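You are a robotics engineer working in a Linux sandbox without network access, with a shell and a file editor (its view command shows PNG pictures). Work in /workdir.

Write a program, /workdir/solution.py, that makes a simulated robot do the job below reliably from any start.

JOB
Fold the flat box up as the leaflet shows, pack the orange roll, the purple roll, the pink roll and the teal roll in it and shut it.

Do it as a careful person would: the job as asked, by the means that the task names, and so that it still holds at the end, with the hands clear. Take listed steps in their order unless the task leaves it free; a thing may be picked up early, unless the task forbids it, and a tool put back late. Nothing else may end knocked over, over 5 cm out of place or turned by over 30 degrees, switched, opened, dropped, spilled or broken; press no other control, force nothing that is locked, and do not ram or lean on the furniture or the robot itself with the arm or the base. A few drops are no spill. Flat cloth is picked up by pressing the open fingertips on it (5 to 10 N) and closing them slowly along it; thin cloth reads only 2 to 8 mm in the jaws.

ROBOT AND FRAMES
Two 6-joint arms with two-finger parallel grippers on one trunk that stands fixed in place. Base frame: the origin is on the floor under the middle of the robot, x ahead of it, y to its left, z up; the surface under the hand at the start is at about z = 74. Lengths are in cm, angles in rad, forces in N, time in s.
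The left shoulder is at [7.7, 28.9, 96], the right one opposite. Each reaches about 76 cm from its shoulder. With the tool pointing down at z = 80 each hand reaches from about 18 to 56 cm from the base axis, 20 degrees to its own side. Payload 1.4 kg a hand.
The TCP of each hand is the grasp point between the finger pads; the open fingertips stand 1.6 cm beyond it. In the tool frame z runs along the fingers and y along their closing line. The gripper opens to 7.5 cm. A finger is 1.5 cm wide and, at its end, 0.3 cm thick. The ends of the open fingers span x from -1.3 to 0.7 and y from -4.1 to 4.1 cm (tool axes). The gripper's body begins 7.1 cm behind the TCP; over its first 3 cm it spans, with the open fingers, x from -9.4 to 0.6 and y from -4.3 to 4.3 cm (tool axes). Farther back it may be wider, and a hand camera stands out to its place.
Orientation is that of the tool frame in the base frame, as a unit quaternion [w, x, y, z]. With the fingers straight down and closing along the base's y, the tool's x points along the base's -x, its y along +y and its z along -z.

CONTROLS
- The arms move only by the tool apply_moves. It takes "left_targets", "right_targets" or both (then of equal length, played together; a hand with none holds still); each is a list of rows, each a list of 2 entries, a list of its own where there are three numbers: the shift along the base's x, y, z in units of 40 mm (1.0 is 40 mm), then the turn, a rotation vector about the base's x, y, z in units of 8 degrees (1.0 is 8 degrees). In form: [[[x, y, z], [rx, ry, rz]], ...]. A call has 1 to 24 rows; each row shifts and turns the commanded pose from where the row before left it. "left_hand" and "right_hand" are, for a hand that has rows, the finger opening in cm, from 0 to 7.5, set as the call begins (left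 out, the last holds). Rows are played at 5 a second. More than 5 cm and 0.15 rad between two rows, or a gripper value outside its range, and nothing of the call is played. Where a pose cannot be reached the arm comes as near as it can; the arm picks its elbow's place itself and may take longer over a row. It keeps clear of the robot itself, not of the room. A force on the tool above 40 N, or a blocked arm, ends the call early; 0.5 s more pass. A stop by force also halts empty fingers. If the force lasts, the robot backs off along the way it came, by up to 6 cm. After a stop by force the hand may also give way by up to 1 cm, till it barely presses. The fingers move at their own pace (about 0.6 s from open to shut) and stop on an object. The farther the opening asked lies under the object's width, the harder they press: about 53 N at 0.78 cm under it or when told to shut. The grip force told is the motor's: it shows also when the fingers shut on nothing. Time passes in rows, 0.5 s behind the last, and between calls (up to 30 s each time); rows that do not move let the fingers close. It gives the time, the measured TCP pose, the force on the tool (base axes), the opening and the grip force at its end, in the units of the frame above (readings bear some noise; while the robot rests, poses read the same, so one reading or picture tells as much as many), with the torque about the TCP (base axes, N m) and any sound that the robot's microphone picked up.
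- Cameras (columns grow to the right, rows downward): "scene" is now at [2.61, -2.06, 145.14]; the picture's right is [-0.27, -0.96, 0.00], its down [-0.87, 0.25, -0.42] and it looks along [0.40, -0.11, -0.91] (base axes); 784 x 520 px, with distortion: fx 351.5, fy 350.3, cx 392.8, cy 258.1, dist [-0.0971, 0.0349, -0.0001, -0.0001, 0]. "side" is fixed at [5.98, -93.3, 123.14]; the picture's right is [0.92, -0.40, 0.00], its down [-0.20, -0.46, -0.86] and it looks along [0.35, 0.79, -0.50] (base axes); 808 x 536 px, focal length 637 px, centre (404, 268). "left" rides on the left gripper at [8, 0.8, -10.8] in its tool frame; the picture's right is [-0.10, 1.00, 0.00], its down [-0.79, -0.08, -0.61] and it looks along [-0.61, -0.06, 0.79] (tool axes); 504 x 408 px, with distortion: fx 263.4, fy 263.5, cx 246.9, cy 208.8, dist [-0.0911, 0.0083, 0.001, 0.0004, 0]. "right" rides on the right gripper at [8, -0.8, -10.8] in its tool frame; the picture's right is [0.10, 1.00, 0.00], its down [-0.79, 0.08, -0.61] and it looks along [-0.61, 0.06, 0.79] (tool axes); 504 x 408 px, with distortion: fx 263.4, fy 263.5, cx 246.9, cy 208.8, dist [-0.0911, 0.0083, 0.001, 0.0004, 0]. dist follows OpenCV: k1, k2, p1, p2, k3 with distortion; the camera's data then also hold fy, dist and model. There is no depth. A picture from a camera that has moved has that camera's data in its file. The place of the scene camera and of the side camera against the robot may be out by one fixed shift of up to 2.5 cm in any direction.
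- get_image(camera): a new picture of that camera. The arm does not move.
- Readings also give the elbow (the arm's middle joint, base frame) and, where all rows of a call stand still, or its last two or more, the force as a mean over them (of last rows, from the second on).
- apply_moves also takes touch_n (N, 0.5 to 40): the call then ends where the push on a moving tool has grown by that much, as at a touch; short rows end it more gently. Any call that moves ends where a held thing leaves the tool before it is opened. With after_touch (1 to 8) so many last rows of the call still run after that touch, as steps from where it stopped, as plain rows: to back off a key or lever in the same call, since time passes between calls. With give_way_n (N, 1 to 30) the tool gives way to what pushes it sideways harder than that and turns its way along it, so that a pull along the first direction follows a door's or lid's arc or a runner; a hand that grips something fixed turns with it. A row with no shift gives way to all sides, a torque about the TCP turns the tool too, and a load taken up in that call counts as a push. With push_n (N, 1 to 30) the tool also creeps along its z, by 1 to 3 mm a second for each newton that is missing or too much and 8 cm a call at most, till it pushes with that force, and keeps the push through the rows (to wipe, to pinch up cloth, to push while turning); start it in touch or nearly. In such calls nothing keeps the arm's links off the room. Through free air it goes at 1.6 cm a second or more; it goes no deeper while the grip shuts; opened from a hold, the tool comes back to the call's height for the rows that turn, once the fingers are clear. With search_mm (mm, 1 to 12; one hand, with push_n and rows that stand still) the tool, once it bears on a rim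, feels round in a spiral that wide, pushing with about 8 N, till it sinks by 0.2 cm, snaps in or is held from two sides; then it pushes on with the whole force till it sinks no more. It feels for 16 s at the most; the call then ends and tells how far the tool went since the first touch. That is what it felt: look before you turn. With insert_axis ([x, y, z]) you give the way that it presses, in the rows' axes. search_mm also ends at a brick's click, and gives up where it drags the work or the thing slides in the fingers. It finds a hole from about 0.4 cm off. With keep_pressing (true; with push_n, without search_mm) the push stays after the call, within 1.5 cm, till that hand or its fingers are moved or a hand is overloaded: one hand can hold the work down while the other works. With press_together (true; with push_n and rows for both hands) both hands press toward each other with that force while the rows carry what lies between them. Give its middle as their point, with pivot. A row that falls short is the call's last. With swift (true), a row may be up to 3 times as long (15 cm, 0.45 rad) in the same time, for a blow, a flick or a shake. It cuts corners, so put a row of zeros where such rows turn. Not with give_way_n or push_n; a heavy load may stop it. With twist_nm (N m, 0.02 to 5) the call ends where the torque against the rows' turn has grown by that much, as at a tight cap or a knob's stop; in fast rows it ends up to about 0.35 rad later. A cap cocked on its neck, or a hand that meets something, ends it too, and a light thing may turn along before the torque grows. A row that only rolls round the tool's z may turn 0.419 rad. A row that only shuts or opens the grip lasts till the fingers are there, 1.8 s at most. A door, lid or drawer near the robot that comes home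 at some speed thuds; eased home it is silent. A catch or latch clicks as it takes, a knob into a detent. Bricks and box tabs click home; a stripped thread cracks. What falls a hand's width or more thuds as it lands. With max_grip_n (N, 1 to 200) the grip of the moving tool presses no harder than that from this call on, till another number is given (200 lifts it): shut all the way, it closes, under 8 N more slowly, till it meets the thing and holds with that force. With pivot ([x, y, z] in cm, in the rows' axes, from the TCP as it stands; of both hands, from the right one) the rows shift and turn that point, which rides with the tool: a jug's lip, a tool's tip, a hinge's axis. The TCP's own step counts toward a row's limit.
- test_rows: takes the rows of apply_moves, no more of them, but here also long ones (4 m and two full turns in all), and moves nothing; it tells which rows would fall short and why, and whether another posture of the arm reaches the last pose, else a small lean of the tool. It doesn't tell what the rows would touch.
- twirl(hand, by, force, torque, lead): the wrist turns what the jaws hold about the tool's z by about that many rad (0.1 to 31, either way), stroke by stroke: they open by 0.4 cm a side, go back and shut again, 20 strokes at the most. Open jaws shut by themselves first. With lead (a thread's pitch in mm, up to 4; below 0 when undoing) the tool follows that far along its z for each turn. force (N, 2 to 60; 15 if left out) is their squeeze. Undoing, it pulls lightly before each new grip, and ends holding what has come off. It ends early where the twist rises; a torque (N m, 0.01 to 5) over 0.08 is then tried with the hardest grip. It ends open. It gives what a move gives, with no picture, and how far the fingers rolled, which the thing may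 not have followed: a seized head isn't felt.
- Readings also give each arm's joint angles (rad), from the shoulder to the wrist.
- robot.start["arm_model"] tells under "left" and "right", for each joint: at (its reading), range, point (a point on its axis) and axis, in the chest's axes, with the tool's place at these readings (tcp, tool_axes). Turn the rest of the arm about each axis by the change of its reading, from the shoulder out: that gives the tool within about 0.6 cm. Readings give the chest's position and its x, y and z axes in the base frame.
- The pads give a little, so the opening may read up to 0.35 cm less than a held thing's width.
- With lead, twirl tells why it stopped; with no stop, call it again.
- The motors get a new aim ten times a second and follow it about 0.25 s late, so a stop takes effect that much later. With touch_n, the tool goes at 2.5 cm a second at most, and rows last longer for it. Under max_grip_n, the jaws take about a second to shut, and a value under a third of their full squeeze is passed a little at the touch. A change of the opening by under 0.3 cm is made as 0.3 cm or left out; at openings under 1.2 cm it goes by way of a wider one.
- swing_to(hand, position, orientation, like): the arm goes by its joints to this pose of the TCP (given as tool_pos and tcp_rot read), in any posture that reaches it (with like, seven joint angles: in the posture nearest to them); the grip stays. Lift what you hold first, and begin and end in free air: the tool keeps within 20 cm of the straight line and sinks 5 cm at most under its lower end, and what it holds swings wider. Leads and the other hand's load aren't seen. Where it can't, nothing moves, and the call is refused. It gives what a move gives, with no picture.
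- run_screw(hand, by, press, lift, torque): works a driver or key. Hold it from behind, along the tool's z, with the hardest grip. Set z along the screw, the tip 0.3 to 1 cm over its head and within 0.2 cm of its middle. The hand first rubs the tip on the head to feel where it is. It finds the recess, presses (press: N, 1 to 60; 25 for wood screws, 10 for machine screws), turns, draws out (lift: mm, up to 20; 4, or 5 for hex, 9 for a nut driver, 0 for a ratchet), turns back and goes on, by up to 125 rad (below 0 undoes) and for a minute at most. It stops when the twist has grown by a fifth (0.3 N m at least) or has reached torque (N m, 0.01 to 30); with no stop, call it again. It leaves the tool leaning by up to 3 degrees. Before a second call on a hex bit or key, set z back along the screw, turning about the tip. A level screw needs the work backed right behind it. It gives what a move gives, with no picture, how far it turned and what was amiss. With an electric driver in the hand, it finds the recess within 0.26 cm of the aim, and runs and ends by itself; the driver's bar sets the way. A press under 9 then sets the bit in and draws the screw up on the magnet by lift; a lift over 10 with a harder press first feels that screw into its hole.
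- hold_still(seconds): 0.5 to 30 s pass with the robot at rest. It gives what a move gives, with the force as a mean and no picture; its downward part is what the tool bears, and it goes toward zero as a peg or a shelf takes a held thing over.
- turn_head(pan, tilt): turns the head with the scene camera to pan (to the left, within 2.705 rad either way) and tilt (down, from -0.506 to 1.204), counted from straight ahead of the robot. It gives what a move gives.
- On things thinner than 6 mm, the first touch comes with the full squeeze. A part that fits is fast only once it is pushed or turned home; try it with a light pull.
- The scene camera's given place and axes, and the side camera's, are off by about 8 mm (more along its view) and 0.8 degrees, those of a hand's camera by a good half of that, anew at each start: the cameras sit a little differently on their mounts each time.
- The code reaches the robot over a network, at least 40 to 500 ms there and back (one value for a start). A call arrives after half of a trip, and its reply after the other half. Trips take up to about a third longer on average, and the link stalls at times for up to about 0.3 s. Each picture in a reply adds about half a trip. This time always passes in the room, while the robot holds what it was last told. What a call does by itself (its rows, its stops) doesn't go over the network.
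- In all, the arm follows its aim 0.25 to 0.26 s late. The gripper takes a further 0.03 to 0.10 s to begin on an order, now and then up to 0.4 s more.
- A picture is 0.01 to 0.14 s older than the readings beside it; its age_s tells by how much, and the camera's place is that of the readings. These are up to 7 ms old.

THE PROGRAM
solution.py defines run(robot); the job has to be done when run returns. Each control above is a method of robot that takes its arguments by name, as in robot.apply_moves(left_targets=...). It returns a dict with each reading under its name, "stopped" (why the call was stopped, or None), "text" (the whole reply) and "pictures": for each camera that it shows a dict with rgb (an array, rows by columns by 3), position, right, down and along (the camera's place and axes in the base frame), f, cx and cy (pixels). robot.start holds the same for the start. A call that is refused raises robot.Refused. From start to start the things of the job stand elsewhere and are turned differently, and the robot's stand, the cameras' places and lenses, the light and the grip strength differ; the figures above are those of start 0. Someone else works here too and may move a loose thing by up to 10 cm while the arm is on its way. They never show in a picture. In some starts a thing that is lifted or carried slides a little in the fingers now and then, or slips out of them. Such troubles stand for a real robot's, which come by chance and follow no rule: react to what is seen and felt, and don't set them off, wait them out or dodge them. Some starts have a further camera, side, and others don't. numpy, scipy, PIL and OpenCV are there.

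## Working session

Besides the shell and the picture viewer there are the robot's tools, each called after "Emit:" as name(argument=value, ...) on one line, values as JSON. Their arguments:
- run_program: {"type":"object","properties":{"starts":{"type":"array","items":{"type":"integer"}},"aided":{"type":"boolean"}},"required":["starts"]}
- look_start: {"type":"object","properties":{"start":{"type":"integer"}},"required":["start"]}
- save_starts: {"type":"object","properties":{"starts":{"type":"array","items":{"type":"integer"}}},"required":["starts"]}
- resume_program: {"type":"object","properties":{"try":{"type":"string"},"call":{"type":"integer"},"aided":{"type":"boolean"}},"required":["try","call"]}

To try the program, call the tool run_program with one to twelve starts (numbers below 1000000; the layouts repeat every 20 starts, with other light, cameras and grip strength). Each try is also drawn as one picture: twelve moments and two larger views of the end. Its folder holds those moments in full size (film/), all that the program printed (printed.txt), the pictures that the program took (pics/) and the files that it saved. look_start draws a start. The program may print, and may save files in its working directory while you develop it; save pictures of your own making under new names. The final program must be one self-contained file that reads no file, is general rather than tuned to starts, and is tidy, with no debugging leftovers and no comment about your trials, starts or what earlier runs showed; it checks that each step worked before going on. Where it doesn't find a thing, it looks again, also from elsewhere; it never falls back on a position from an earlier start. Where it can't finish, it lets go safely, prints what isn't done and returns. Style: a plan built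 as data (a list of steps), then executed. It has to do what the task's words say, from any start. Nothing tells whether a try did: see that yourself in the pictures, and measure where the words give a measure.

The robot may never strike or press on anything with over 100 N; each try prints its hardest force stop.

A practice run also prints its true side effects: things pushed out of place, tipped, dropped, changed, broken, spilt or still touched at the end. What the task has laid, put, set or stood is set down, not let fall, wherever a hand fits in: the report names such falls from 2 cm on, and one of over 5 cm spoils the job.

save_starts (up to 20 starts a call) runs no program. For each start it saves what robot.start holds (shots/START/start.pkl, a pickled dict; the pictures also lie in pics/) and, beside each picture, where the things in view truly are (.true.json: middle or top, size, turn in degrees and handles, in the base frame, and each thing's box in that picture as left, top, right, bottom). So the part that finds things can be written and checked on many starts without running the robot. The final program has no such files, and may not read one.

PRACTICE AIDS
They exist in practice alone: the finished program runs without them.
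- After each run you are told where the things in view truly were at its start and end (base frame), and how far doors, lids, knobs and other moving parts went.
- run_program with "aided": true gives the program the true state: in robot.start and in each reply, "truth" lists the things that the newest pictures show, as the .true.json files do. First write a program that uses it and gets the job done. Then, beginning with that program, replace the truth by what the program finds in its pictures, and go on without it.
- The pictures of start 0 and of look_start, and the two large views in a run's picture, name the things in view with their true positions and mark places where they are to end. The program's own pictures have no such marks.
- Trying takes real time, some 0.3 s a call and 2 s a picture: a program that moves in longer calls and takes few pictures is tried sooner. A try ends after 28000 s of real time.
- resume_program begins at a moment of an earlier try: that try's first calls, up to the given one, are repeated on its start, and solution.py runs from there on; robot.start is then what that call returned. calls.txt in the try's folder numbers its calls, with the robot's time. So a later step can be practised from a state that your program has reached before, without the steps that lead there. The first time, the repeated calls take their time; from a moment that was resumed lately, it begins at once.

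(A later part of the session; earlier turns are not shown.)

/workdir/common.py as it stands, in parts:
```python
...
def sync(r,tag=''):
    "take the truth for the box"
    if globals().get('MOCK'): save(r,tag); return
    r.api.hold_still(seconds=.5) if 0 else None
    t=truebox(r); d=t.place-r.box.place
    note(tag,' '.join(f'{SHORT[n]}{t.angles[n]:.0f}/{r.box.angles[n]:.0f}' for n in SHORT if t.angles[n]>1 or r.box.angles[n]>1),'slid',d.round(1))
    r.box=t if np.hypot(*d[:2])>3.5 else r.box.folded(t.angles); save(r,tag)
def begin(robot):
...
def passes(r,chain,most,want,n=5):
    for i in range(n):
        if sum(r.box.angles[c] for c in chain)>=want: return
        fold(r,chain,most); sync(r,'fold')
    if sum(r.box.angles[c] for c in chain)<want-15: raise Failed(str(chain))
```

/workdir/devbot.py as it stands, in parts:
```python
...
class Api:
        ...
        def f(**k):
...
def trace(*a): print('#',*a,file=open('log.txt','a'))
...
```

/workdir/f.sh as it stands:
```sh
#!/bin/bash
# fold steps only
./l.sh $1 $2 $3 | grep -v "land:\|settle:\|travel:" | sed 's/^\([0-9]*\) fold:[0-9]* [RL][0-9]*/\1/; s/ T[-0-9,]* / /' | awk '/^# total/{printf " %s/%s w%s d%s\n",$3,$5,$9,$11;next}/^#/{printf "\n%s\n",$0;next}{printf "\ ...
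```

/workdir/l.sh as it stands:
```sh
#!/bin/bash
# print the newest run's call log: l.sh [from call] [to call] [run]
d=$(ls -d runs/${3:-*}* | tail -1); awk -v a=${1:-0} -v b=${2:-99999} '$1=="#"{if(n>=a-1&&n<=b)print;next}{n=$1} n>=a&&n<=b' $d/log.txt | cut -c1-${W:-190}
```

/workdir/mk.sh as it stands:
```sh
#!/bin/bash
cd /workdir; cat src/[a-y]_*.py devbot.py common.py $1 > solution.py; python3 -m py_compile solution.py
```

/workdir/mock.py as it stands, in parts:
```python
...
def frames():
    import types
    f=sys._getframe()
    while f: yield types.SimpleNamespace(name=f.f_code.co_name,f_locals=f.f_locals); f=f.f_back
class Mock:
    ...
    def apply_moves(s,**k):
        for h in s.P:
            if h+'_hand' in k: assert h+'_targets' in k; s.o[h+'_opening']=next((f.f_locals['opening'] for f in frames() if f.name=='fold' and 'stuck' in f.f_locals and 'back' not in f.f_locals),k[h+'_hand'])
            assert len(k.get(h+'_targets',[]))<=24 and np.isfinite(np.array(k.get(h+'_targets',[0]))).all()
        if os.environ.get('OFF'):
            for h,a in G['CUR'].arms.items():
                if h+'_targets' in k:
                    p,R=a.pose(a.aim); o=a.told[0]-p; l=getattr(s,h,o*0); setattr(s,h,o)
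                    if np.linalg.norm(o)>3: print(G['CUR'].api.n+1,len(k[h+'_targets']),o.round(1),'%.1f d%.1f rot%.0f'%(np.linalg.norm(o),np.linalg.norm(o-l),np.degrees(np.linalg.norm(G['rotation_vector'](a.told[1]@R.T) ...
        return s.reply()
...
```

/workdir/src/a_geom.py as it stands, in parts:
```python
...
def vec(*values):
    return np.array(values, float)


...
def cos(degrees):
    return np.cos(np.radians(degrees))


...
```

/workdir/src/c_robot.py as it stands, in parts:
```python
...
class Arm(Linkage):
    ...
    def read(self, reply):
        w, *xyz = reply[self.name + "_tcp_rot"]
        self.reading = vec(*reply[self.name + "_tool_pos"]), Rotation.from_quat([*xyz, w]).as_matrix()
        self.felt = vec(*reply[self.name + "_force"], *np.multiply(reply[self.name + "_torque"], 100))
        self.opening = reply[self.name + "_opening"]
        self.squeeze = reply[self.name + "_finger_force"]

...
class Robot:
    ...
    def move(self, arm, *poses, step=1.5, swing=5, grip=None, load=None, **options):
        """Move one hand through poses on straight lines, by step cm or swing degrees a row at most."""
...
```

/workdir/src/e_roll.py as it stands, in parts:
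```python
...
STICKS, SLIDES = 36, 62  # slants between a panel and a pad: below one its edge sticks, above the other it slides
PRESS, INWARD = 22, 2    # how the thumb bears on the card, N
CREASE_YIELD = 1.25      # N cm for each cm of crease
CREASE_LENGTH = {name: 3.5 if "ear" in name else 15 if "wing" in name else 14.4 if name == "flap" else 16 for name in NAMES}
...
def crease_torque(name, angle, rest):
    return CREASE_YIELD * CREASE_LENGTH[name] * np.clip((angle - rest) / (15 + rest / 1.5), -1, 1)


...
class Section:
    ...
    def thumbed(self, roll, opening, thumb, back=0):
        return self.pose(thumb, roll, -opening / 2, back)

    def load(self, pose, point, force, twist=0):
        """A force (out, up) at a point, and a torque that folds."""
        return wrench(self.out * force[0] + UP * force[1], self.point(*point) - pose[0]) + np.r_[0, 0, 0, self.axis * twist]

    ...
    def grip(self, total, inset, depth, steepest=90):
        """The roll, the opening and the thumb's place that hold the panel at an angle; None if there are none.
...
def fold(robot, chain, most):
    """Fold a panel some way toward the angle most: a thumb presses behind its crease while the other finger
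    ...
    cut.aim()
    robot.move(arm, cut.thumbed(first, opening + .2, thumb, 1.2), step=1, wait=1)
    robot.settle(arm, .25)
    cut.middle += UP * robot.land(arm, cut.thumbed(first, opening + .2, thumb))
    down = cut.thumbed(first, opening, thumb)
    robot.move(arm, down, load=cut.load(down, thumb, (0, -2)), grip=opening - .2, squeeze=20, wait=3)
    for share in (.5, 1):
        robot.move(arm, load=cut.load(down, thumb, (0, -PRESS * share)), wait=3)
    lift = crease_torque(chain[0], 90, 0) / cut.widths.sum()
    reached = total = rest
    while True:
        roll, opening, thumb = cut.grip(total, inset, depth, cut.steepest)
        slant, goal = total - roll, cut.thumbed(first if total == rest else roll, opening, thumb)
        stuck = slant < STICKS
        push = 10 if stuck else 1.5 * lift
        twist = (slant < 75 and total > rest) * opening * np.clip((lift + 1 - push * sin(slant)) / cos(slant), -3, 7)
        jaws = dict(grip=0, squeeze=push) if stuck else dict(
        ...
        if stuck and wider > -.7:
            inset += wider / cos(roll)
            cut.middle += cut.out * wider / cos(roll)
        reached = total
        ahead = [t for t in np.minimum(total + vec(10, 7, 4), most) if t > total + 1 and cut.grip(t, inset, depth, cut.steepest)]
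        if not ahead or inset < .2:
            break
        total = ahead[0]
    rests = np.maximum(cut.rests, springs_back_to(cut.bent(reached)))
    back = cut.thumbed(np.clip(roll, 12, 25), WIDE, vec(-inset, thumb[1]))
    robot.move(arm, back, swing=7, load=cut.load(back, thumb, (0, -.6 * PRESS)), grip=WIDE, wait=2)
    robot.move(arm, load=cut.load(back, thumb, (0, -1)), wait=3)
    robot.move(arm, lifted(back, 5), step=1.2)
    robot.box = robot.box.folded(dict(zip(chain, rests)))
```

```bash
cd /workdir
python3 - <<'E'
s=open('src/e_roll.py').read()
i=s.index("    lift = crease_torque(chain[0], 90, 0) / cut.widths.sum()")
j=s.index("    rests = np.maximum(cut.rests")
s=s[:i]+'''    shallow = depth < .6
    robot.move(arm, load=cut.load(down, thumb, (-INWARD, -PRESS)), grip=0, squeeze=10 if shallow else CAP, wait=3)
    inset += np.clip(arm.opening + .25 - opening, -.8, .3)
    reached, roll, waits = rest, first, 0
    while waits < 3:
        ahead = [t for t in np.minimum(reached + vec(10, 7, 4), most) if t > reached + 1 and cut.grip(t, inset, depth, cut.steepest)]
        if not ahead or inset < .2:
            break
        total = ahead[0]
        roll, opening, thumb = cut.grip(total, inset, depth, cut.steepest)
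        goal = cut.thumbed(roll, opening, thumb)
        try:
            robot.move(arm, goal, swing=4.5, load=cut.load(goal, thumb, (-INWARD, -PRESS), 25 * (total - roll < 75)))
        except Stopped:
            break
        wider = arm.opening + .25 - opening
        trace(f"total {total:.0f} roll {roll:.0f} opening {opening:.2f} wider {wider:.2f} inset {inset:.2f}")
        if wider < -.7 and shallow:
            break
        if total - roll < STICKS and -.7 < wider < 0:
            inset += wider / cos(roll)
            cut.middle += cut.out * wider / cos(roll)
        reached, waits = (reached, waits + 1) if wider > .4 else (total, 0)
'''+s[j:]
s=s.replace("PRESS, INWARD = 22, 2 ","CAP=3\nPRESS, INWARD = 22, 2 ")
open('src/e_roll.py','w').write(s)
E
cat > e28.py <<'E'
RESUME="059"
def run(robot):
    r,R,L=begin(robot)
    fold(r,['far side'],160); sync(r,'fold')
    passes(r,['flap'],168,85,3)
E
./mk.sh e28.py && sed -i "s/f.name=='fold' and 'stuck' in f.f_locals and 'back' not in f.f_locals),k\[h+'_hand'\])/0),k[h+'_hand'])/" mock.py && python3 - <<'E'
s=open('/workdir/mock.py').read()
s=s.replace("            assert len(k.get(","            s.o[h+'_opening']=next((f.f_locals['opening']-.25 for f in frames() if f.name=='fold' and h+'_targets' in k and 'shallow' in f.f_locals and 'back' not in f.f_locals),s.o[h+'_opening'])\n            assert len(k.get(")
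open('/workdir/mock.py','w').write(s)
E
python3 mock.py 18 67; grep -A1 "fold:" /tmp/mock/log.txt | tail -32 | cut -c1-100
```

```text
fold ['far side'] right 0 0 -1 38.0 rest 28 inset 3.1 depth 1.5
== fold: call 96
fold ['flap'] right 0 0 -1 38.0 rest 0 inset 3.6 depth 0.0
== fold: call 128
# total 30 roll 11 opening 6.43 wider 0.00 inset 3.55
112 fold:994 R1 e0.0,0.0,0.0 r0,0,0 F0,0,0 T0,0,0 o6.0g0 | 
# total 40 roll 15 opening 6.24 wider 0.00 inset 3.55
113 fold:994 R1 e0.0,0.0,0.0 r0,0,0 F0,0,0 T0,0,0 o5.8g0 | 
# total 50 roll 20 opening 6.01 wider 0.00 inset 3.55
114 fold:994 R1 e0.0,0.0,0.0 r0,0,0 F0,0,0 T0,0,0 o5.5g0 d6/0.14/0.12 | 
# total 60 roll 24 opening 5.73 wider 0.00 inset 3.55
115 fold:994 R1 e0.0,0.0,0.0 r0,0,0 F0,0,0 T0,0,0 o5.2g0 d7/0.16/0.15 | 
# total 70 roll 28 opening 5.40 wider 0.00 inset 3.55
116 fold:994 R1 e0.0,0.0,0.0 r0,0,0 F0,0,0 T0,0,0 o4.8g0 d7/0.19/0.18 | 
# total 80 roll 33 opening 5.03 wider 0.00 inset 3.55
117 fold:994 R1 e0.0,0.0,0.0 r0,0,0 F0,0,0 T0,0,0 o4.4g0 d7/0.22/0.21 | 
# total 90 roll 37 opening 4.63 wider 0.00 inset 3.55
118 fold:994 R1 e0.0,0.0,0.0 r0,0,0 F0,0,0 T0,0,0 o3.9g0 d7/0.23/0.22 | 
# total 100 roll 38 opening 4.19 wider 0.00 inset 3.55
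119 fold:994 R1 e0.0,0.0,0.0 r0,0,0 F0,0,0 T0,0,0 o3.4g0 d7/0.23/0.22 | 
# total 110 roll 38 opening 3.70 wider 0.00 inset 3.55
120 fold:994 R1 e0.0,0.0,0.0 r0,0,0 F0,0,0 T0,0,0 o2.9g0 d8/0.27/0.26 | 
# total 120 roll 38 opening 3.18 wider 0.00 inset 3.55
121 fold:994 R1 e0.0,0.0,0.0 r0,0,0 F0,0,0 T0,0,0 o2.4g0 d7/0.29/0.28 | 
# total 130 roll 36 opening 2.67 wider 0.00 inset 3.55
122 fold:994 R2 e0.0,0.0,0.0 r0,0,0 F0,0,0 T0,0,0 o2.1g0 d6/0.23/0.23 | 
# total 140 roll 28 opening 2.38 wider 0.00 inset 3.55
123 fold:994 R2 e0.0,0.0,0.0 r0,0,0 F0,0,0 T0,0,0 o1.9g0 | 
# total 150 roll 23 opening 2.12 wider 0.00 inset 3.55
124 fold:994 R2 e0.0,0.0,0.0 r0,0,0 F0,0,0 T0,0,0 o1.6g0 | 
# total 160 roll 17 opening 1.88 wider 0.00 inset 3.55
125 fold:994 R2 e0.0,0.0,0.0 r0,0,0 F0,0,0 T0,0,0 o1.5g0 | 
# total 168 roll 11 opening 1.73 wider 0.00 inset 3.55
126 fold:1007 R4 e0.0,0.0,0.0 r0,0,0 F0,0,0 T0,0,0 o7.4g0 | 
127 fold:1008 R4 e0.0,0.0,0.0 r0,0,0 F0,0,0 T0,0,0 o7.4g0 | 
128 fold:1009 R5 e0.0,0.0,0.0 r0,0,0 F0,0,0 T0,0,0 o7.4g0 | 
```

Emit:
resume_program(try="059_start18", call=67, aided=true)

```text
start 18: the program ran to its end; ended at 272 s after 105 calls; force stops 0; side effects: none; picture: runs/060_start18/film.png
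truly, at the start (base frame, cm): flat box middle [39.5, -10.4, 74.1], turned 173.0 degrees; orange roll middle [35.6, 22.7, 75.5], turned -141.0 degrees; flat box inside top [39.4, -10.5, 74.3], turned 173.0 degrees; purple roll middle [35.4, 14.1, 75.5], turned -106.0 degrees; pink roll middle [44.2, 22.6, 75.5], turned -71.0 degrees; teal roll middle [44.0, 14.0, 75.5], turned -36.0 degrees; flat box right side middle [29.4, -9.2, 74.1], turned to 0.0 degrees (shut 90.0, open 0.0); flat box right front ear middle [30.7, 1.5, 74.1], turned to 0.0 degrees (shut 90.0, open 0.0); label roll tray middle [39.8, 18.4, 74.6], turned -91.0 degrees; flat box right back ear middle [28.2, -19.7, 74.1], turned to 0.0 degrees (shut 90.0, open 0.0); flat box front wall middle [40.7, 0.2, 74.1], turned to -0.0 degrees (shut 90.0, open 0.0); flat box wall top middle [40.9, 2.5, 74.1], turned to 0.0 degrees (shut 90.0, open 0.0); flat box back wall middle [38.2, -20.9, 74.1], turned to -0.0 degrees (shut 90.0, open 0.0); flat box inner wall middle [41.2, 4.7, 74.1], turned to 0.0 degrees (shut 90.0, open 0.0); flat box right lid wing middle [27.9, -30.2, 74.1], turned to 0.0 degrees (shut 90.0, open 0.0); flat box left side middle [49.5, -11.5, 74.1], turned to 0.0 degrees (shut 90.0, open 0.0)
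truly, at the end (base frame, cm): flat box middle [36.5, -13.1, 74.2], turned 175.0 degrees; orange roll middle [35.6, 22.7, 75.5], turned -141.0 degrees; flat box inside top [36.5, -13.3, 74.3], turned 175.0 degrees; purple roll middle [35.4, 14.1, 75.5], turned -106.0 degrees; pink roll middle [44.2, 22.6, 75.5], turned -71.0 degrees; teal roll middle [44.0, 14.0, 75.5], turned -36.0 degrees; flat box lid flap middle [34.2, -41.6, 75.6], turned to 101.4 degrees (shut 90.0, open 0.0); flat box lid middle [34.8, -33.8, 74.1], turned to 0.0 degrees (shut 90.0, open 0.0); flat box left lid wing middle [44.0, -34.8, 74.2], turned to 0.1 degrees (shut 90.0, open 0.0); flat box right lid wing middle [25.7, -33.3, 74.2], turned to 0.1 degrees (shut 90.0, open 0.0); flat box back wall middle [35.7, -23.7, 74.2], turned to -0.0 degrees (shut 90.0, open 0.0); flat box left back ear middle [45.3, -24.5, 75.3], turned to 0.0 degrees (shut 90.0, open 0.0); flat box right back ear middle [25.6, -22.8, 74.2], turned to 0.0 degrees (shut 90.0, open 0.0); flat box left side middle [46.2, -13.9, 75.3], turned to 35.9 degrees (shut 90.0, open 0.0); flat box right side middle [26.4, -12.3, 74.2], turned to 0.0 degrees (shut 90.0, open 0.0); label roll tray middle [39.8, 18.4, 74.6], turned -91.0 degrees
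truly, parts that move: flat box right side turns from 90 (shut) to 0 (open) degrees: 0 at the start, 0 to 0 on the way, 0 at the end; flat box right front ear turns from 90 (shut) to 0 (open) degrees: 0 at the start, 0 to 0 on the way, -0 at the end; flat box right back ear turns from 90 (shut) to 0 (open) degrees: 0 at the start, 0 to 0 on the way, 0 at the end; flat box front wall turns from 90 (shut) to 0 (open) degrees: -0 at the start, -0 to 0.2 on the way, 0.1 at the end; flat box wall top turns from 90 (shut) to 0 (open) degrees: 0 at the start, 0 to 0 on the way, -0 at the end; flat box back wall turns from 90 (shut) to 0 (open) degrees: -0 at the start, -0 to 0.1 on the way, -0 at the end; flat box inner wall turns from 90 (shut) to 0 (open) degrees: 0 at the start, 0 to 0 on the way, -0 at the end; flat box right lid wing turns from 90 (shut) to 0 (open) degrees: 0 at the start, 0 to 0.1 on the way, 0.1 at the end
fold ['far side'] right 0 0 -1 38.0 rest 28 inset 3.1 depth 1.5
KEY 70 taken 
STOP 89 stopped in row 1 (right hand): the arm was blocked; the commanded pose is now the measured one
fold fs36/39 slid [-2.8 -0.4  0.1]
== fold: call 92
fold ['flap'] right 0 0 -1 38.0 rest 0 inset 3.6 depth 0.0
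fold fs36/35 flap14/16 slid [-1.2 -0.5 -1.4]
== fold: call 115
fold ['flap'] right 0 0 -1 38.0 rest 14 inset 3.7 depth 0.6
fold fs36/35 flap40/45 slid [-0.5  0.4 -1.8]
== fold: call 141
fold ['flap'] right 0 0 -1 38.0 rest 40 inset 4.0 depth 1.2
fold fs36/35 flap101/93 slid [-0.5 -0.6 -2.2]
== fold: call 172
```

```bash
cd /workdir && ./f.sh 67 400
```

```text
84 e0.1,0.4,0.6 r1,-1,0 F2,2,23 o5.2g9 d7/0.14/0.11 | fs43 38/6 w-0.35 d2.46
85 e0.4,0.4,0.5 r1,-1,0 F4,1,21 o4.5g6 d8/0.21/0.10 | fs52 B37.9,-15.0,-6.0 48/12 w-0.56 d2.11
86 e0.7,0.3,0.6 r1,-2,0 F4,-1,21 o4.0g7 d10/0.30/0.12 | fs63 58/20 w-0.34 d1.53
87 e0.9,0.4,0.5 r2,-2,0 F6,-1,20 o3.1g4 d11/0.35/0.15 | fs62 B36.8,-15.0,-5.0 68/27 w-0.93 d1.53
88 e1.0,0.4,0.6 r2,-1,0 F6,0,19 o3.1g3 d12/0.39/0.20 | fs69 78/34 w-0.65 d1.53
# fold fs36/39 slid [-2.8 -0.4  0.1]
# fold ['flap'] right 0 0 -1 38.0 rest 0 inset 3.6 depth 0.0
108 e0.4,-0.4,0.0 r-1,-1,0 F2,-3,21 o6.2g10 | flap9 10/2 w-0.02 d3.42
109 e0.4,-0.3,0.0 r-1,-1,0 F2,-4,20 o6.2g6 | flap18 20/7 w0.04 d3.41
110 e0.6,-0.4,0.0 r-1,-2,0 F3,-3,21 o5.9g6 | flap28 30/11 w-0.11 d3.41
111 e0.5,-0.7,-0.1 r-2,-2,0 F2,-3,19 o5.1g8 | flap35 40/16 w-0.62 d3.29
112 e0.4,-0.4,-0.2 r-2,-1,0 F1,-2,23 o3.4g0 | flap14 50/23 w-1.47 d2.64
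# fold fs36/35 flap14/16 slid [-1.2 -0.5 -1.4]
# fold ['flap'] right 0 0 -1 38.0 rest 14 inset 3.7 depth 0.6
131 e0.4,-0.3,0.2 r-1,-1,0 F0,-2,20 o5.8g12 | flap26 24/3 w-0.42 d3.50
132 e0.6,-0.7,0.2 r-1,-2,0 F1,-3,22 o5.2g6 | flap36 34/8 w-0.42 d3.08
133 e0.6,-0.9,0.2 r-2,-2,0 F2,-3,21 o4.8g6 | flap46 B36.5,-14.2,-5.0 44/14 w-0.22 d2.66
134 e0.5,-1.1,0.2 r-3,-1,0 F1,-4,21 o4.5g8 | flap56 54/19 w-0.07 d2.43
135 e0.4,-1.2,0.3 r-4,-1,0 F1,-3,23 o4.2g7 d6/0.19/0.18 | flap66 64/25 w-0.06 d2.36
136 e0.2,-1.3,0.2 r-4,-1,0 F-1,-5,21 o3.7g4 d6/0.22/0.21 | flap69 B36.5,-13.8,-5.0 74/30 w-0.25 d2.36
137 e0.0,-1.5,0.3 r-4,0,0 F-2,-6,22 o3.5g7 d7/0.25/0.24 | flap77 84/35 w-0.16 d2.36
138 e0.1,-1.5,0.3 r-4,0,0 F-1,-6,21 o3.4g4 d7/0.26/0.25 | flap80 88/37 w-0.10 d2.36
# fold fs36/35 flap40/45 slid [-0.5  0.4 -1.8]
# fold ['flap'] right 0 0 -1 38.0 rest 40 inset 4.0 depth 1.2
157 e0.3,0.1,0.3 r-1,-1,0 F1,1,22 o5.6g6 | flap57 50/8 w-0.44 d3.90
158 e0.4,0.0,0.3 r0,-2,0 F1,-1,22 o5.1g3 | flap66 60/12 w-0.63 d3.90
159 e0.4,0.4,0.0 r0,-2,0 F2,-1,20 o3.8g1 | flap93 70/15 w-1.61 d3.90
160 e0.2,0.5,-0.1 r1,-2,0 F0,-1,25 o3.0g4 | flap111 80/19 w-2.02 d3.90
161 e0.3,0.2,0.0 r0,-1,0 F1,0,26 o2.9g1 | flap113 90/21 w-1.64 d3.90
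162 e0.3,0.6,-0.2 r1,-1,0 F1,0,25 o1.5g0 | flap159 100/24 w-2.57 d3.90
163 e0.1,0.6,-0.3 r1,-1,0 F0,-1,25 o0.6g31 | flap172 110/25 w-3.03 d3.90
164 e0.1,0.5,-0.3 r1,0,0 F-1,-1,23 o0.6g6 |  120/25 w-2.59 d3.90
165 e-0.1,0.3,-0.2 r0,0,0 F-2,-2,24 o0.6g6 |  130/25 w-2.26 d3.90
166 e0.3,0.1,-0.1 r-1,-1,0 F2,0,20 o0.6g7 |  140/23 w-1.94 d3.90
167 e0.2,0.0,0.0 r-1,-1,0 F1,1,20 o0.6g7 |  150/20 w-1.61 d3.90
168 e0.2,0.0,0.2 r-1,-1,0 F0,0,22 o0.6g6 |  160/15 w-1.37 d3.90
169 e0.1,0.0,0.3 r-1,-1,0 F0,1,22 o0.6g5 |  168/9 w-1.23 d3.90
# fold fs36/35 flap101/93 slid [-0.5 -0.6 -2.2]
```

```bash
cd /workdir && sed -n 134,230p old/src_ctx8/e_roll.py | cut -c1-170; ./l.sh 25 127 042 | grep "curl\|crack\|steer\|take_edge\|^#" | sed 's/ T[-0-9,]* / /' | cut -c1-90 | tail -62
```

```text
        if arm.opening < before - 1 or inset < .2:
            break
        reached = total
    roll = max(rolls[1], roll - 14)
    _, _, thumb = grips[roll] = cut.edge_grip(max(inset, .2), roll, depth)
    back = pose(cut, roll)
    robot.move(arm, back, swing=7, load=cut.load(back, thumb, (0, -.7 * press)), grip=arm.opening + .5, wait=1)
    robot.move(arm, load=cut.load(back, thumb, (0, -1)), grip=min(WIDE, arm.opening + 1), wait=3)
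    robot.move(arm, pose(cut, roll, 4), step=1.2)
    robot.box = robot.box.folded(dict(zip(chain, np.maximum(cut.rests, springs_back_to(cut.bent(min(reached, 45)))))))
    return cut


def take_edge(robot, cut, roll, depth, closed, press):
    """Straddle a raised edge and shut the jaws on it, while the panel rises to the angles closed."""
    arm = cut.arm
    robot.travel(arm, cut.pinch(cut.rests, roll, depth, depth + 5)[0], 6)
    robot.look(arm.name)
    cut.aim()
    pose, opening = cut.pinch(cut.rests, roll, depth)
    robot.move(arm, cut.pinch(cut.rests, roll, depth, depth + 1)[0], step=1, grip=opening + 1.2, wait=1)
    robot.settle(arm, .25)
    if cut.edge(cut.rests)[1] - depth * cos(roll) < .4:
        cut.middle += UP * robot.land(arm, pose)
    else:
        robot.move(arm, pose, step=.4, wait=2)
    for share in (1 / 3, 2 / 3, 1):
        cut.middle += UP * .1
        angles = cut.rests + (closed - cut.rests) * share
        pose, opening = cut.pinch(angles, roll, depth)
        robot.move(arm, pose, load=cut.bending(pose, angles, press), grip=opening * (opening > 1.2), squeeze=200, step=.6, wait=2)


def steer(robot, cut, start, end, depth, press, wait=0):
    """Bend a pinched panel's chain from one set of angles to another."""
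    count = max(1, int(np.ceil(max(np.abs(np.cumsum(end - start)).max() / 20, np.linalg.norm(cut.edge(end) - cut.edge(start)) / 5))))
    for i in range(count):
        stages = [start + (end - start) * (i + share) / count for share in (.25, .5, .75, 1)]
        poses = [cut.pinch(angles, sum(angles) - 90, depth)[0] for angles in stages]
        robot.move(cut.arm, *poses, swing=9, step=3, load=cut.bending(poses[-1], stages[-1], press), wait=wait * (i == count - 1))
        cut.rests = np.maximum(cut.rests, springs_back_to(stages[-1]))


def curl(robot, chain, most=165):
    """Pinch a raised panel and turn it over, so that it springs back to a steep angle."""
    press, rolls = 5, np.arange(-25, most - 89, 5.)

    def depth_at(cut, roll):
        return min(2.2, (cut.edge(cut.rests)[1] + HALF) / cos(roll), (cut.widths[-1] - .6) * sin(cut.rests.sum() - roll))

    def rate(cut):
        turning = cut.room([cut.pinch(cut.bent(90 + roll), roll, 2)[0] for roll in rolls], 1)
        entering = cut.room([cut.pinch(cut.rests, roll, depth_at(cut, roll), back)[0] for roll in rolls[:6] for back in (0, 6)], 6)
        starts = np.flatnonzero(np.minimum(turning[:6], entering.reshape(-1, 2).min(1)) > 0)
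        if not len(starts):
            return -1
        first = starts[np.abs(rolls[starts] - np.clip(cut.rests.sum() - 40, -25, 0)).argmin()]
        cut.rolls = rolls[first], rolls[first + np.argmax(np.r_[turning[first:], -1] < 0) - 1]
        return cut.rolls[1] - .4 * max(cut.rolls[0] - cut.rests.sum() + 40, 0) - abs(cut.lean) / 6 - abs(cut.along) / 3

    cut = choose(sections(robot, chain), rate, f"turn the {chain[-1]} over")
    arm, (first, last) = cut.arm, cut.rolls
    depth = depth_at(cut, first)
    note("curl", chain, arm.name, cut.along, cut.lean, cut.flip, cut.rolls, round(depth, 1))
    closed, over = cut.bent(90 + first), cut.bent(90 + last)
    robot.make_way(arm, [cut.pinch(cut.bent(90 + roll), roll, depth, back)[0] for roll in (first, last / 2, last) for back in (0, 7)])
    take_edge(robot, cut, first, depth, closed, press)
    steer(robot, cut, closed, over, depth, press, wait=2)
    eased = cut.bent(max(cut.rests.sum(), 90 + first))
    steer(robot, cut, over, eased, depth, 1, wait=1)
    robot.move(arm, grip=3, wait=3)
    robot.move(arm, cut.pinch(eased, sum(eased) - 90, depth, depth + 4)[0], step=1.2, grip=4)
    robot.box = robot.box.folded(dict(zip(chain, cut.rests)))
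    return cut
44 take_edge:959 R6 e-0.2,0.0,0.0 r0,0,0 F-1,0,2 o3.6g0 | 
48 take_edge:969 R5 e-0.8,-1.0,-0.8 r-2,2,1 F0,0,-2 o1.4g6 | ns24 B36.8,-15.6,-7.0
49 take_edge:969 R4 e-0.9,-0.7,-0.9 r-2,2,0 F-1,1,-1 o0.8g25 | ns40 B37.1,-15.5,-8.0
50 take_edge:969 R4 e-1.4,-1.1,-1.2 r-2,3,1 F-1,2,-2 o0.8g24 | ns41 B37.4,-15.9,-7.0
51 steer:978 R4 e0.3,-0.8,-0.7 r-2,-1,-1 F-2,0,2 o0.8g23 | fs1 ns54 B39.3,-16.3,-9.0
52 steer:978 R4 e0.6,-0.6,-0.3 r-2,-2,0 F-2,-1,6 o0.7g23 | ns72 B39.7,-16.1,-10.0
53 steer:978 R4 e0.8,-0.4,0.5 r-1,-2,0 F-1,-1,11 o0.7g22 | ns90
54 steer:978 R6 e0.5,0.1,1.2 r0,0,-2 F0,-1,10 o0.6g17 | ns114 B38.6,-15.7,-12.0
55 steer:978 R4 e-0.7,-0.5,0.0 r-1,1,0 F3,0,0 o0.2g59 | ns128 B36.0,-15.5,-9.0
56 steer:978 R4 e-0.7,-0.3,-0.2 r-1,1,0 F2,1,0 o0.2g60 | ns113
57 steer:978 R4 e-0.9,-0.5,-0.2 r-1,2,0 F2,0,1 o0.2g59 | ns97 B36.1,-15.6,-8.0
58 steer:978 R5 e-0.5,-0.5,-0.2 r-1,1,0 F2,2,0 o0.2g59 | ns80 B36.8,-15.6,-8.0
59 curl:1009 R4 e0.1,-0.1,0.1 r0,0,0 F2,1,0 o3.0g0 | ns68 B36.9,-15.6,-9.0
60 curl:1010 R5 e0.5,0.3,0.2 r1,-1,0 F-1,0,-2 o4.0g0 | 
# grip fs1/0 ns68/79 slid [-0.8 -1.  -2.4]
# curl ['near side'] right 0 -20 -1 (np.float64(0.0), np.float64(55.0)) 2.2
64 take_edge:959 R6 e-0.1,-0.1,-0.1 r0,0,0 F0,1,1 o2.4g0 | 
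65 take_edge:964 R11 e-0.1,-0.1,0.0 r0,0,0 F1,1,2 o2.4g0 | 
66 take_edge:969 R3 e-0.3,-0.3,-0.2 r-1,1,0 F-2,0,0 o0.8g2 | ns76 B36.2,-15.6,-8.0
67 take_edge:969 R3 e-0.6,-0.5,-0.4 r-2,1,0 F0,2,-1 o0.6g1 | ns83 B35.9,-15.7,-9.0
68 take_edge:969 R3 e-0.8,-0.6,-0.5 r-2,1,0 F-1,1,0 o0.2g59 | ns91 B35.8,-15.8,-8.0
69 steer:978 R4 e0.4,-0.3,-0.4 r-1,-1,0 F-2,0,5 o0.2g59 | ns106 B37.2,-15.7,-9.0
70 steer:978 R4 e0.4,-0.3,-0.1 r-1,-1,1 F-1,0,8 o0.2g58 | ns125
71 steer:978 R6 e0.5,-0.3,0.3 r-1,-1,1 F-1,-1,10 o0.2g59 | ns141 nfe-8 nbe-8
72 steer:978 R4 e-0.7,-0.4,-0.1 r-1,2,0 F2,0,0 o0.2g59 | ns127 nfe-1 nbe-1 B36.0,-15.9,-10
73 steer:978 R4 e-0.9,-0.5,-0.3 r-1,2,0 F2,-1,-2 o0.2g59 | ns109 B35.8,-15.9,-9.0
74 steer:978 R5 e-0.6,-0.5,-0.5 r-1,1,0 F3,0,-2 o0.2g60 | ns91
75 curl:1009 R4 e-0.5,-0.4,-0.4 r-1,1,0 F1,1,-1 o3.0g0 | ns76
76 curl:1010 R6 e0.5,-0.1,0.0 r0,-1,0 F0,0,-2 o4.0g0 |  B36.5,-16.0,-10.0
# grip fs1/0 ns76/79 slid [-0.5 -0.8 -3.1]
# crack ['far side'] right 0 0 -1
80 crack:928 R7 e-0.1,-0.1,0.0 r0,0,0 F0,-1,2 o7.4g0 | 
90 crack:932 R4 e0.3,0.0,0.0 r0,-1,0 F2,2,0 o6.5g0 | 
91 crack:934 R4 e0.6,0.1,0.1 r0,-2,0 F2,1,9 o6.5g0 | 
92 crack:934 R4 e0.6,0.2,0.5 r0,-2,0 F2,2,22 o6.5g0 | 
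93 crack:935 R4 e0.6,0.2,0.6 r0,-2,0 F5,1,22 o6.4g12 | 
94 crack:941 R3 e0.5,0.2,0.4 r1,-1,0 F5,2,21 o6.4g10 | fs10
95 crack:941 R3 e0.6,0.1,0.4 r1,-1,0 F6,0,22 o6.3g14 | fs20
96 crack:941 R3 e0.6,0.1,0.4 r0,-2,0 F5,0,21 o6.2g14 | fs31
97 crack:941 R3 e0.6,0.1,0.1 r1,-2,0 F6,1,15 o5.0g6 | fs34 B35.9,-15.9,-9.0
98 crack:941 R3 e0.2,0.2,-0.3 r1,-1,0 F5,1,16 o3.2g0 | fs16 B35.1,-15.8,-8.0
99 crack:945 R3 e-0.2,0.1,-0.3 r0,1,0 F-3,0,16 o3.7g0 | 
100 crack:946 R4 e0.1,0.0,-0.5 r0,0,0 F-2,0,0 o4.6g0 | 
101 crack:947 R4 e0.2,0.1,-0.1 r1,0,0 F4,0,-2 o4.6g0 | 
# grip fs16/14 ns76/73 slid [-1.9 -0.1 -0.5]
# curl ['far side'] right 0 0 -1 (np.float64(-10.0), np.float64(60.0)) 1.1
104 take_edge:959 R5 e-0.4,-0.2,-0.1 r0,1,0 F-2,-1,1 o4.3g0 | 
115 take_edge:969 R6 e0.8,0.4,-0.5 r1,-2,0 F-2,0,-1 o1.6g8 | fs26
116 take_edge:969 R5 e1.3,0.5,-0.9 r1,-3,0 F6,3,1 o1.0g21 | fs40
117 take_edge:969 R5 e0.5,0.4,-0.3 r1,-2,0 F3,2,4 o0.2g59 | fs78
118 steer:978 R4 e0.3,0.3,-0.3 r1,0,1 F3,2,2 o0.2g59 | fs96
119 steer:978 R4 e0.1,0.3,-0.3 r1,0,0 F2,2,2 o0.2g59 | fs114 B34.9,-15.7,-9.0
120 steer:978 R4 e-0.3,0.1,-0.3 r0,1,0 F-2,1,6 o0.2g59 | fs132 B34.6,-15.8,-8.0
121 steer:978 R6 e0.0,0.0,0.2 r0,0,0 F0,1,6 o0.3g59 | fs141 ffe-9 fbe-9 B34.7,-15.8,-9.0
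122 steer:978 R4 e1.4,0.8,1.3 r1,-5,-1 F1,1,-2 o0.2g59 | fs131 ffe-1 fbe-3 bw3 B36.5,-15.1
123 steer:978 R4 e1.6,0.7,1.0 r1,-4,-1 F-2,-1,2 o0.2g59 | fs116 fbe-1 bw2 B36.8,-15.1,-9.0
124 steer:978 R4 e1.2,0.6,0.3 r1,-3,0 F-3,-1,-1 o0.2g59 | fs101 B36.4,-15.2,-9.0
125 steer:978 R5 e0.3,0.2,-0.1 r0,-1,0 F-5,-2,0 o0.2g59 | fs84 bw0 B35.5,-15.4,-9.0
126 curl:1009 R4 e0.2,0.2,0.0 r0,0,0 F-4,-1,1 o3.0g0 | fs76 B35.4,-15.4,-8.0
127 curl:1010 R5 e0.4,0.3,-0.1 r1,-1,0 F0,1,-1 o4.0g0 | 
# grip fs76/82 ns76/74 slid [-0.1  0.3 -1.4]
```

```bash
cd /workdir && sed -i 's/^CAP=3/CAP=10/; s/robot.move(arm, goal, swing=4.5, load/robot.move(arm, goal, swing=4.5 if shallow or total - roll > 60 else 1., load/' src/e_roll.py && python3 - <<'E'
s=open('/workdir/src/e_roll.py').read()
s=s.replace('''    inset += np.clip(arm.opening + .25 - opening, -.8, .3)
''','''    trace(f"total {rest:.0f} roll {first:.0f} opening {opening:.2f} wider {arm.opening + .25 - opening:.2f} inset {inset:.2f}")
    inset += np.clip(arm.opening + .25 - opening, -.8, .3)
''')
s=s.replace('''        reached, waits = (reached, waits + 1) if wider > .4 else (total, 0)
''','''        reached, waits = (reached, waits + 1) if wider > .4 else (total, 0)
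        while wider < -.7 and reached < most and (cut.grip(reached + 5, inset, depth, cut.steepest) or (0, 0))[1] > arm.opening + .5:
            reached += 5
        if arm.opening < 1.2:
            reached = most
''')
open('/workdir/src/e_roll.py','w').write(s)
E
cat > e28.py <<'E'
RESUME="059"
def run(robot):
    r,R,L=begin(robot)
    fold(r,['far side'],160); sync(r,'fold')
E
./mk.sh e28.py && python3 mock.py 18 67
```

```text
fold ['far side'] right 0 0 -1 38.0 rest 28 inset 3.1 depth 1.5
== fold: call 96
```

Emit:
resume_program(try="059_start18", call=67, aided=true)

```text
start 18: the program ran to its end; ended at 167 s after 23 calls; force stops 1, the hardest at 40 N; side effects: none; picture: runs/061_start18/film.png
truly, at the start (base frame, cm): flat box middle [39.5, -10.4, 74.1], turned 173.0 degrees; orange roll middle [35.6, 22.7, 75.5], turned -141.0 degrees; flat box inside top [39.4, -10.5, 74.3], turned 173.0 degrees; purple roll middle [35.4, 14.1, 75.5], turned -106.0 degrees; pink roll middle [44.2, 22.6, 75.5], turned -71.0 degrees; teal roll middle [44.0, 14.0, 75.5], turned -36.0 degrees; flat box right side middle [29.4, -9.2, 74.1], turned to 0.0 degrees (shut 90.0, open 0.0); flat box right front ear middle [30.7, 1.5, 74.1], turned to 0.0 degrees (shut 90.0, open 0.0); label roll tray middle [39.8, 18.4, 74.6], turned -91.0 degrees; flat box right back ear middle [28.2, -19.7, 74.1], turned to 0.0 degrees (shut 90.0, open 0.0); flat box front wall middle [40.7, 0.2, 74.1], turned to -0.0 degrees (shut 90.0, open 0.0); flat box wall top middle [40.9, 2.5, 74.1], turned to 0.0 degrees (shut 90.0, open 0.0); flat box back wall middle [38.2, -20.9, 74.1], turned to -0.0 degrees (shut 90.0, open 0.0); flat box inner wall middle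 [41.2, 4.7, 74.1], turned to 0.0 degrees (shut 90.0, open 0.0); flat box right lid wing middle [27.9, -30.2, 74.1], turned to 0.0 degrees (shut 90.0, open 0.0); flat box left side middle [49.5, -11.5, 74.1], turned to 0.0 degrees (shut 90.0, open 0.0)
truly, at the end (base frame, cm): flat box middle [36.3, -14.9, 74.2], turned 175.0 degrees; orange roll middle [35.6, 22.7, 75.5], turned -141.0 degrees; flat box inside top [36.3, -15.1, 74.3], turned 175.0 degrees; purple roll middle [35.4, 14.1, 75.5], turned -106.0 degrees; pink roll middle [44.2, 22.6, 75.5], turned -71.0 degrees; teal roll middle [44.0, 14.0, 75.5], turned -36.0 degrees; flat box left side middle [46.0, -15.7, 75.2], turned to 32.8 degrees (shut 90.0, open 0.0); flat box left back ear middle [45.1, -26.2, 75.2], turned to 0.0 degrees (shut 90.0, open 0.0); flat box left front ear middle [46.9, -5.0, 75.2], turned to -0.0 degrees (shut 90.0, open 0.0); flat box back wall middle [35.4, -25.5, 74.2], turned to -0.0 degrees (shut 90.0, open 0.0); flat box front wall middle [37.1, -4.3, 74.2], turned to 0.3 degrees (shut 90.0, open 0.0); flat box wall top middle [37.3, -2.0, 74.2], turned to -0.0 degrees (shut 90.0, open 0.0); flat box inner wall middle [37.5, 0.2, 74.2], turned to -0.0 degrees (shut 90.0, open 0.0); flat box right side middle [26.2, -14.1, 74.2], turned to 0.0 degrees (shut 90.0, open 0.0); flat box left lid wing middle [43.7, -36.6, 74.2], turned to 0.0 degrees (shut 90.0, open 0.0); flat box right back ear middle [25.4, -24.6, 74.2], turned to 0.1 degrees (shut 90.0, open 0.0)
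truly, parts that move: flat box right side turns from 90 (shut) to 0 (open) degrees: 0 at the start, 0 to 0 on the way, 0 at the end; flat box right front ear turns from 90 (shut) to 0 (open) degrees: 0 at the start, 0 to 0 on the way, 0 at the end; flat box right back ear turns from 90 (shut) to 0 (open) degrees: 0 at the start, 0 to 0.1 on the way, 0.1 at the end; flat box front wall turns from 90 (shut) to 0 (open) degrees: -0 at the start, -0 to 0.3 on the way, 0.3 at the end; flat box wall top turns from 90 (shut) to 0 (open) degrees: 0 at the start, 0 to 0 on the way, -0 at the end; flat box back wall turns from 90 (shut) to 0 (open) degrees: -0 at the start, -0 to 0.1 on the way, -0 at the end; flat box inner wall turns from 90 (shut) to 0 (open) degrees: 0 at the start, 0 to 0 on the way, -0 at the end; flat box right lid wing turns from 90 (shut) to 0 (open) degrees: 0 at the start, 0 to 0 on the way, 0 at the end
fold ['far side'] right 0 0 -1 38.0 rest 28 inset 3.1 depth 1.5
KEY 70 taken 
STOP 87 stopped in row 11 (right hand): the force on the tool passed its limit at 40 N (the readings are from after th
fold fs33/39 slid [-2.8 -0.5  0.1]
== fold: call 90
```

```bash
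cd /workdir && ./l.sh 76 83 | cut -c1-110; ./f.sh 67 400
```

```text
76 land:659 R2 e0.0,0.1,0.1 r0,0,1 F1,0,2 T-1,7,1 o7.4g0 | 
77 land:659 R2 e0.0,0.2,0.2 r0,0,1 F1,0,4 T0,20,0 o7.4g0 | 
78 land:659 R2 e0.0,0.1,0.4 r0,0,1 F1,0,5 T2,24,-1 o7.4g0 | 
79 land:659 R2 e0.0,0.1,0.6 r0,0,1 F0,0,6 T2,25,-1 o7.4g0 | 
80 fold:979 R4 e-0.1,0.1,0.1 r1,0,1 F2,1,1 T2,3,-3 o6.4g0 | 
81 fold:981 R4 e0.0,0.2,0.2 r1,0,1 F3,1,9 T1,32,6 o6.4g0 | 
82 fold:981 R4 e0.1,0.2,0.6 r1,-1,1 F2,0,22 T-5,63,-4 o6.4g0 | 
83 fold:983 R4 e0.2,0.2,0.7 r1,-1,1 F4,0,22 T0,55,-4 o6.3g10 d7/0.12/0.11 | fs29
# total 28 roll -1 opening 6.67 wider -0.10 inset 3.12
83 e0.2,0.2,0.7 r1,-1,1 F4,0,22 o6.3g10 d7/0.12/0.11 | fs29 28/-1 w-0.10 d3.12
84 e0.2,0.3,0.6 r1,-1,0 F2,1,23 o5.7g10 d7/0.14/0.10 | fs42 38/6 w-0.45 d3.02
85 e0.5,0.2,0.6 r1,-1,0 F3,0,22 o4.9g7 d8/0.21/0.10 | fs52 B37.9,-15.1,-7.0 48/12 w-0.59 d2.56
86 e0.7,0.3,0.5 r1,-2,0 F4,1,21 o4.2g7 d9/0.26/0.10 | fs58 B37.6,-15.1,-6.0 58/17 w-0.95 d2.56
# fold fs33/39 slid [-2.8 -0.5  0.1]
```

```bash
cd /workdir && sed -n 22,91p old/src_ctx8/e_roll.py | grep -v "^$" | sed -n 28,62p | cut -c1-170; cat old/src_ctx8/g_front.py | cut -c1-170
```

```text
        """The lower rim of the last panel's edge."""
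        return self.corners(angles)[-1] + HALF * vec(sin(sum(angles)), -cos(sum(angles)))
    def bending(self, pose, angles, press):
        """The load that bends the first crease: a torque while pressing it down or, with no press, a pull at the edge."""
        torque, edge = crease_torque(self.chain[0], angles[0], self.rests[0]), self.edge(angles)
        if press:
            return self.load(pose, (0, 0), (0, -press), torque)
        return self.load(pose, edge, vec(-edge[1], edge[0]) * torque / (edge @ edge))
    def edge_grip(self, inset, roll, depth):
        """With the thumb inset from the crease and the edge depth up the other pad: angle, opening and thumb's place."""
        thumb = vec(-inset, HALF + .28 * sin(max(roll, 0)))
        totals = np.arange(0, 120, 1.)
        out, up = (np.array([self.edge(self.bent(total)) for total in totals]) - thumb).T
        i = np.abs(up * cos(roll) - out * sin(roll) - depth).argmin()
        return totals[i], out[i] * cos(roll) + up[i] * sin(roll), thumb
    def pinch(self, angles, roll, depth, back=0):
        """With the edge depth up the outer pad and the inner fingertip on the panel: the pose and the opening."""
        slant = min(sum(angles) - roll, 90)
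        opening = (depth * cos(slant) + 2 * HALF) / sin(slant)
        return self.pose(self.edge(angles), roll, opening / 2, back - depth), opening
    def room(self, poses, opening, press=5, also=()):
        """For each pose how well the arm takes it; negative if it does not."""
        q = self.arm.joints(np.array([p for p, _ in poses]), np.array([R for _, R in poses]))
        touching = [PANELS[self.chain[0]][0]] + family(self.chain[0]) + list(also)
        return np.minimum(self.arm.margin(q) * 10 - .5, self.robot.clearance(self.arm, q, opening, None, touching, False, press) - .3)
def sections(robot, chain, alongs=(0, -1.5, 1.5, -3, 3), leans=(0, -10, 10, -20, 20, -30, 30)):
    return [Section(robot, arm, chain, along, lean, flip)
            for arm in robot.arms.values() for along in alongs for lean in leans for flip in (1, -1)]


FRONT = ["front wall", "wall top", "inner wall"]

# The three creases' angles while the front wall is raised by its edge, and then while it is rolled over.
RAISING = np.array([(5, 18, 42), (25, 10, 30), (50, 6, 16), (72, 3, 8), (90, 0, 3)], float)
ROLLING = np.array([(70, 10, 20), (85, 20, 22), (85, 35, 30), (78, 45, 42), (76, 50, 58), (76, 52, 74), (78, 56, 86), (84, 66, 92),
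                    (90, 90, 90)], float)


def hold_base(robot, cut, poses):
    holder = robot.other(cut.arm)
    spots = [(x, y) for y in (-2, -4, -6) for x in (0, -4, 4)]
    for spot in spots:
        hold = brace_pose(robot, holder, [spot], joints_of(cut.arm, poses), 12)
        if hold is not None:
            break
    brace(robot, holder, hold, 12)


def raise_front(robot):
    """Pinch the lifted edge and swing the front wall up against the ears."""
    first = RAISING[0].sum() - 90

    def depth(cut):
        return min(2.2, (cut.edge(cut.rests)[1] + HALF) / cos(first), (cut.widths[-1] - .6) * sin(cut.rests.sum() - first))

    def poses(cut):
        return ([cut.pinch(cut.rests, first, depth(cut), back)[0] for back in (6, 0)]
                + [cut.pinch(angles, angles.sum() - 90, depth(cut))[0] for angles in RAISING])

    def rate(cut):
        room = cut.room(poses(cut), 4).min()
        return room if room < 0 else min(room, 1) + 3 * (cut.arm.name == "left") + 2 - abs(cut.lean) / 20 - abs(cut.along) / 10

    cut = choose(sections(robot, FRONT), rate, "raise the front wall")
    arm, deep = cut.arm, depth(cut)
    note("raise", arm.name, cut.along, cut.lean, cut.flip, round(deep, 1))
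    hold_base(robot, cut, poses(cut))
    take_edge(robot, cut, first, deep, RAISING[0], 0)
    for start, end in zip(RAISING, RAISING[1:]):
        steer(robot, cut, start, end, deep, 0, wait=1)
    eased = vec(55, *cut.rests[1:])
    steer(robot, cut, RAISING[-1], eased, deep, 0, wait=1)
    robot.move(arm, grip=3, wait=3)
    robot.move(arm, cut.pinch(eased, eased.sum() - 90, deep, deep + 3)[0], step=1.2)
    robot.box = robot.box.folded(dict(zip(FRONT, cut.rests)))


def roll_front(robot):
    """Push the inner wall over with one finger, catch the front wall with the other, and squeeze the tabs home."""

    def fingertip(cut, angles):
        total = sum(angles)
        return cut.corners(angles)[2] + 2.5 * vec(cos(total), sin(total)) + 2 * HALF * vec(sin(total), -cos(total))

    def opening(cut, angles):
        return 4.5 if sum(angles) < 200 else .5 - fingertip(cut, angles)[0]

    def pose(cut, point, opening):
        return cut.pose(point, 0, -opening / 2 - .14)

    def push(cut, angles):
        """The force at the fingertip that holds the front wall up and the inner wall over."""
        slope = min(sum(angles) + 15, 185)
        way, k = vec(-sin(slope), cos(slope)), 0 if angles[0] < 80 else 2
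        lever = fingertip(cut, angles) - cut.corners(angles)[k]
        return way * crease_torque(FRONT[k], angles[k], cut.rests[k]) / (lever[0] * way[1] - lever[1] * way[0])

    def stages(cut):
        return np.maximum(ROLLING, np.minimum(cut.rests + 5, 90))

    def poses(cut):
        outside = vec(max(cut.corners(cut.rests)[:, 0]) + 1.6, fingertip(cut, cut.rests)[1])
        return ([pose(cut, outside + vec(0, up), 4.5) for up in (5, 0)]
                + [pose(cut, fingertip(cut, angles), opening(cut, angles)) for angles in stages(cut)])

    def rate(cut):
        room = cut.room(poses(cut), 4.5, 8, NAMES).min()
        return room if room < 0 else min(room, 1) + 3 * (cut.arm.name == "left") + 2 - abs(cut.lean) / 20 - abs(cut.along) / 10

    cut = choose(sections(robot, FRONT), rate, "roll the front wall")
    arm = cut.arm
    note("roll", arm.name, cut.along, cut.lean, cut.flip)
    hold_base(robot, cut, poses(cut)[::2])
    robot.travel(arm, poses(cut)[0], 4.5)
    robot.move(arm, poses(cut)[1], step=1, wait=1)
    robot.settle(arm, .3)
    for angles, goal in zip(stages(cut), poses(cut)[2:]):
        caged = angles.sum() > 220
        load = cut.load(goal, (0, 0), (0, -4), 20) if caged else cut.load(goal, fingertip(cut, angles), push(cut, angles))
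        note(angles)
        robot.move(arm, goal, step=.5, grip=opening(cut, angles), squeeze=200, load=load, wait=2)
        if 140 < angles.sum() < 230:
            robot.settle(arm, .4, 3, .06)
    robot.move(arm, grip=0, load=arm.load, wait=5)
    robot.api.get_image(camera=arm.name)
    robot.move(arm, wait=3)
    robot.move(arm, grip=3, wait=3)
    robot.move(arm, lifted(goal, 8), step=1.2)
    robot.box = robot.box.folded(dict.fromkeys(FRONT + ["far side", "near side", "far front ear", "near front ear"], 90))
```

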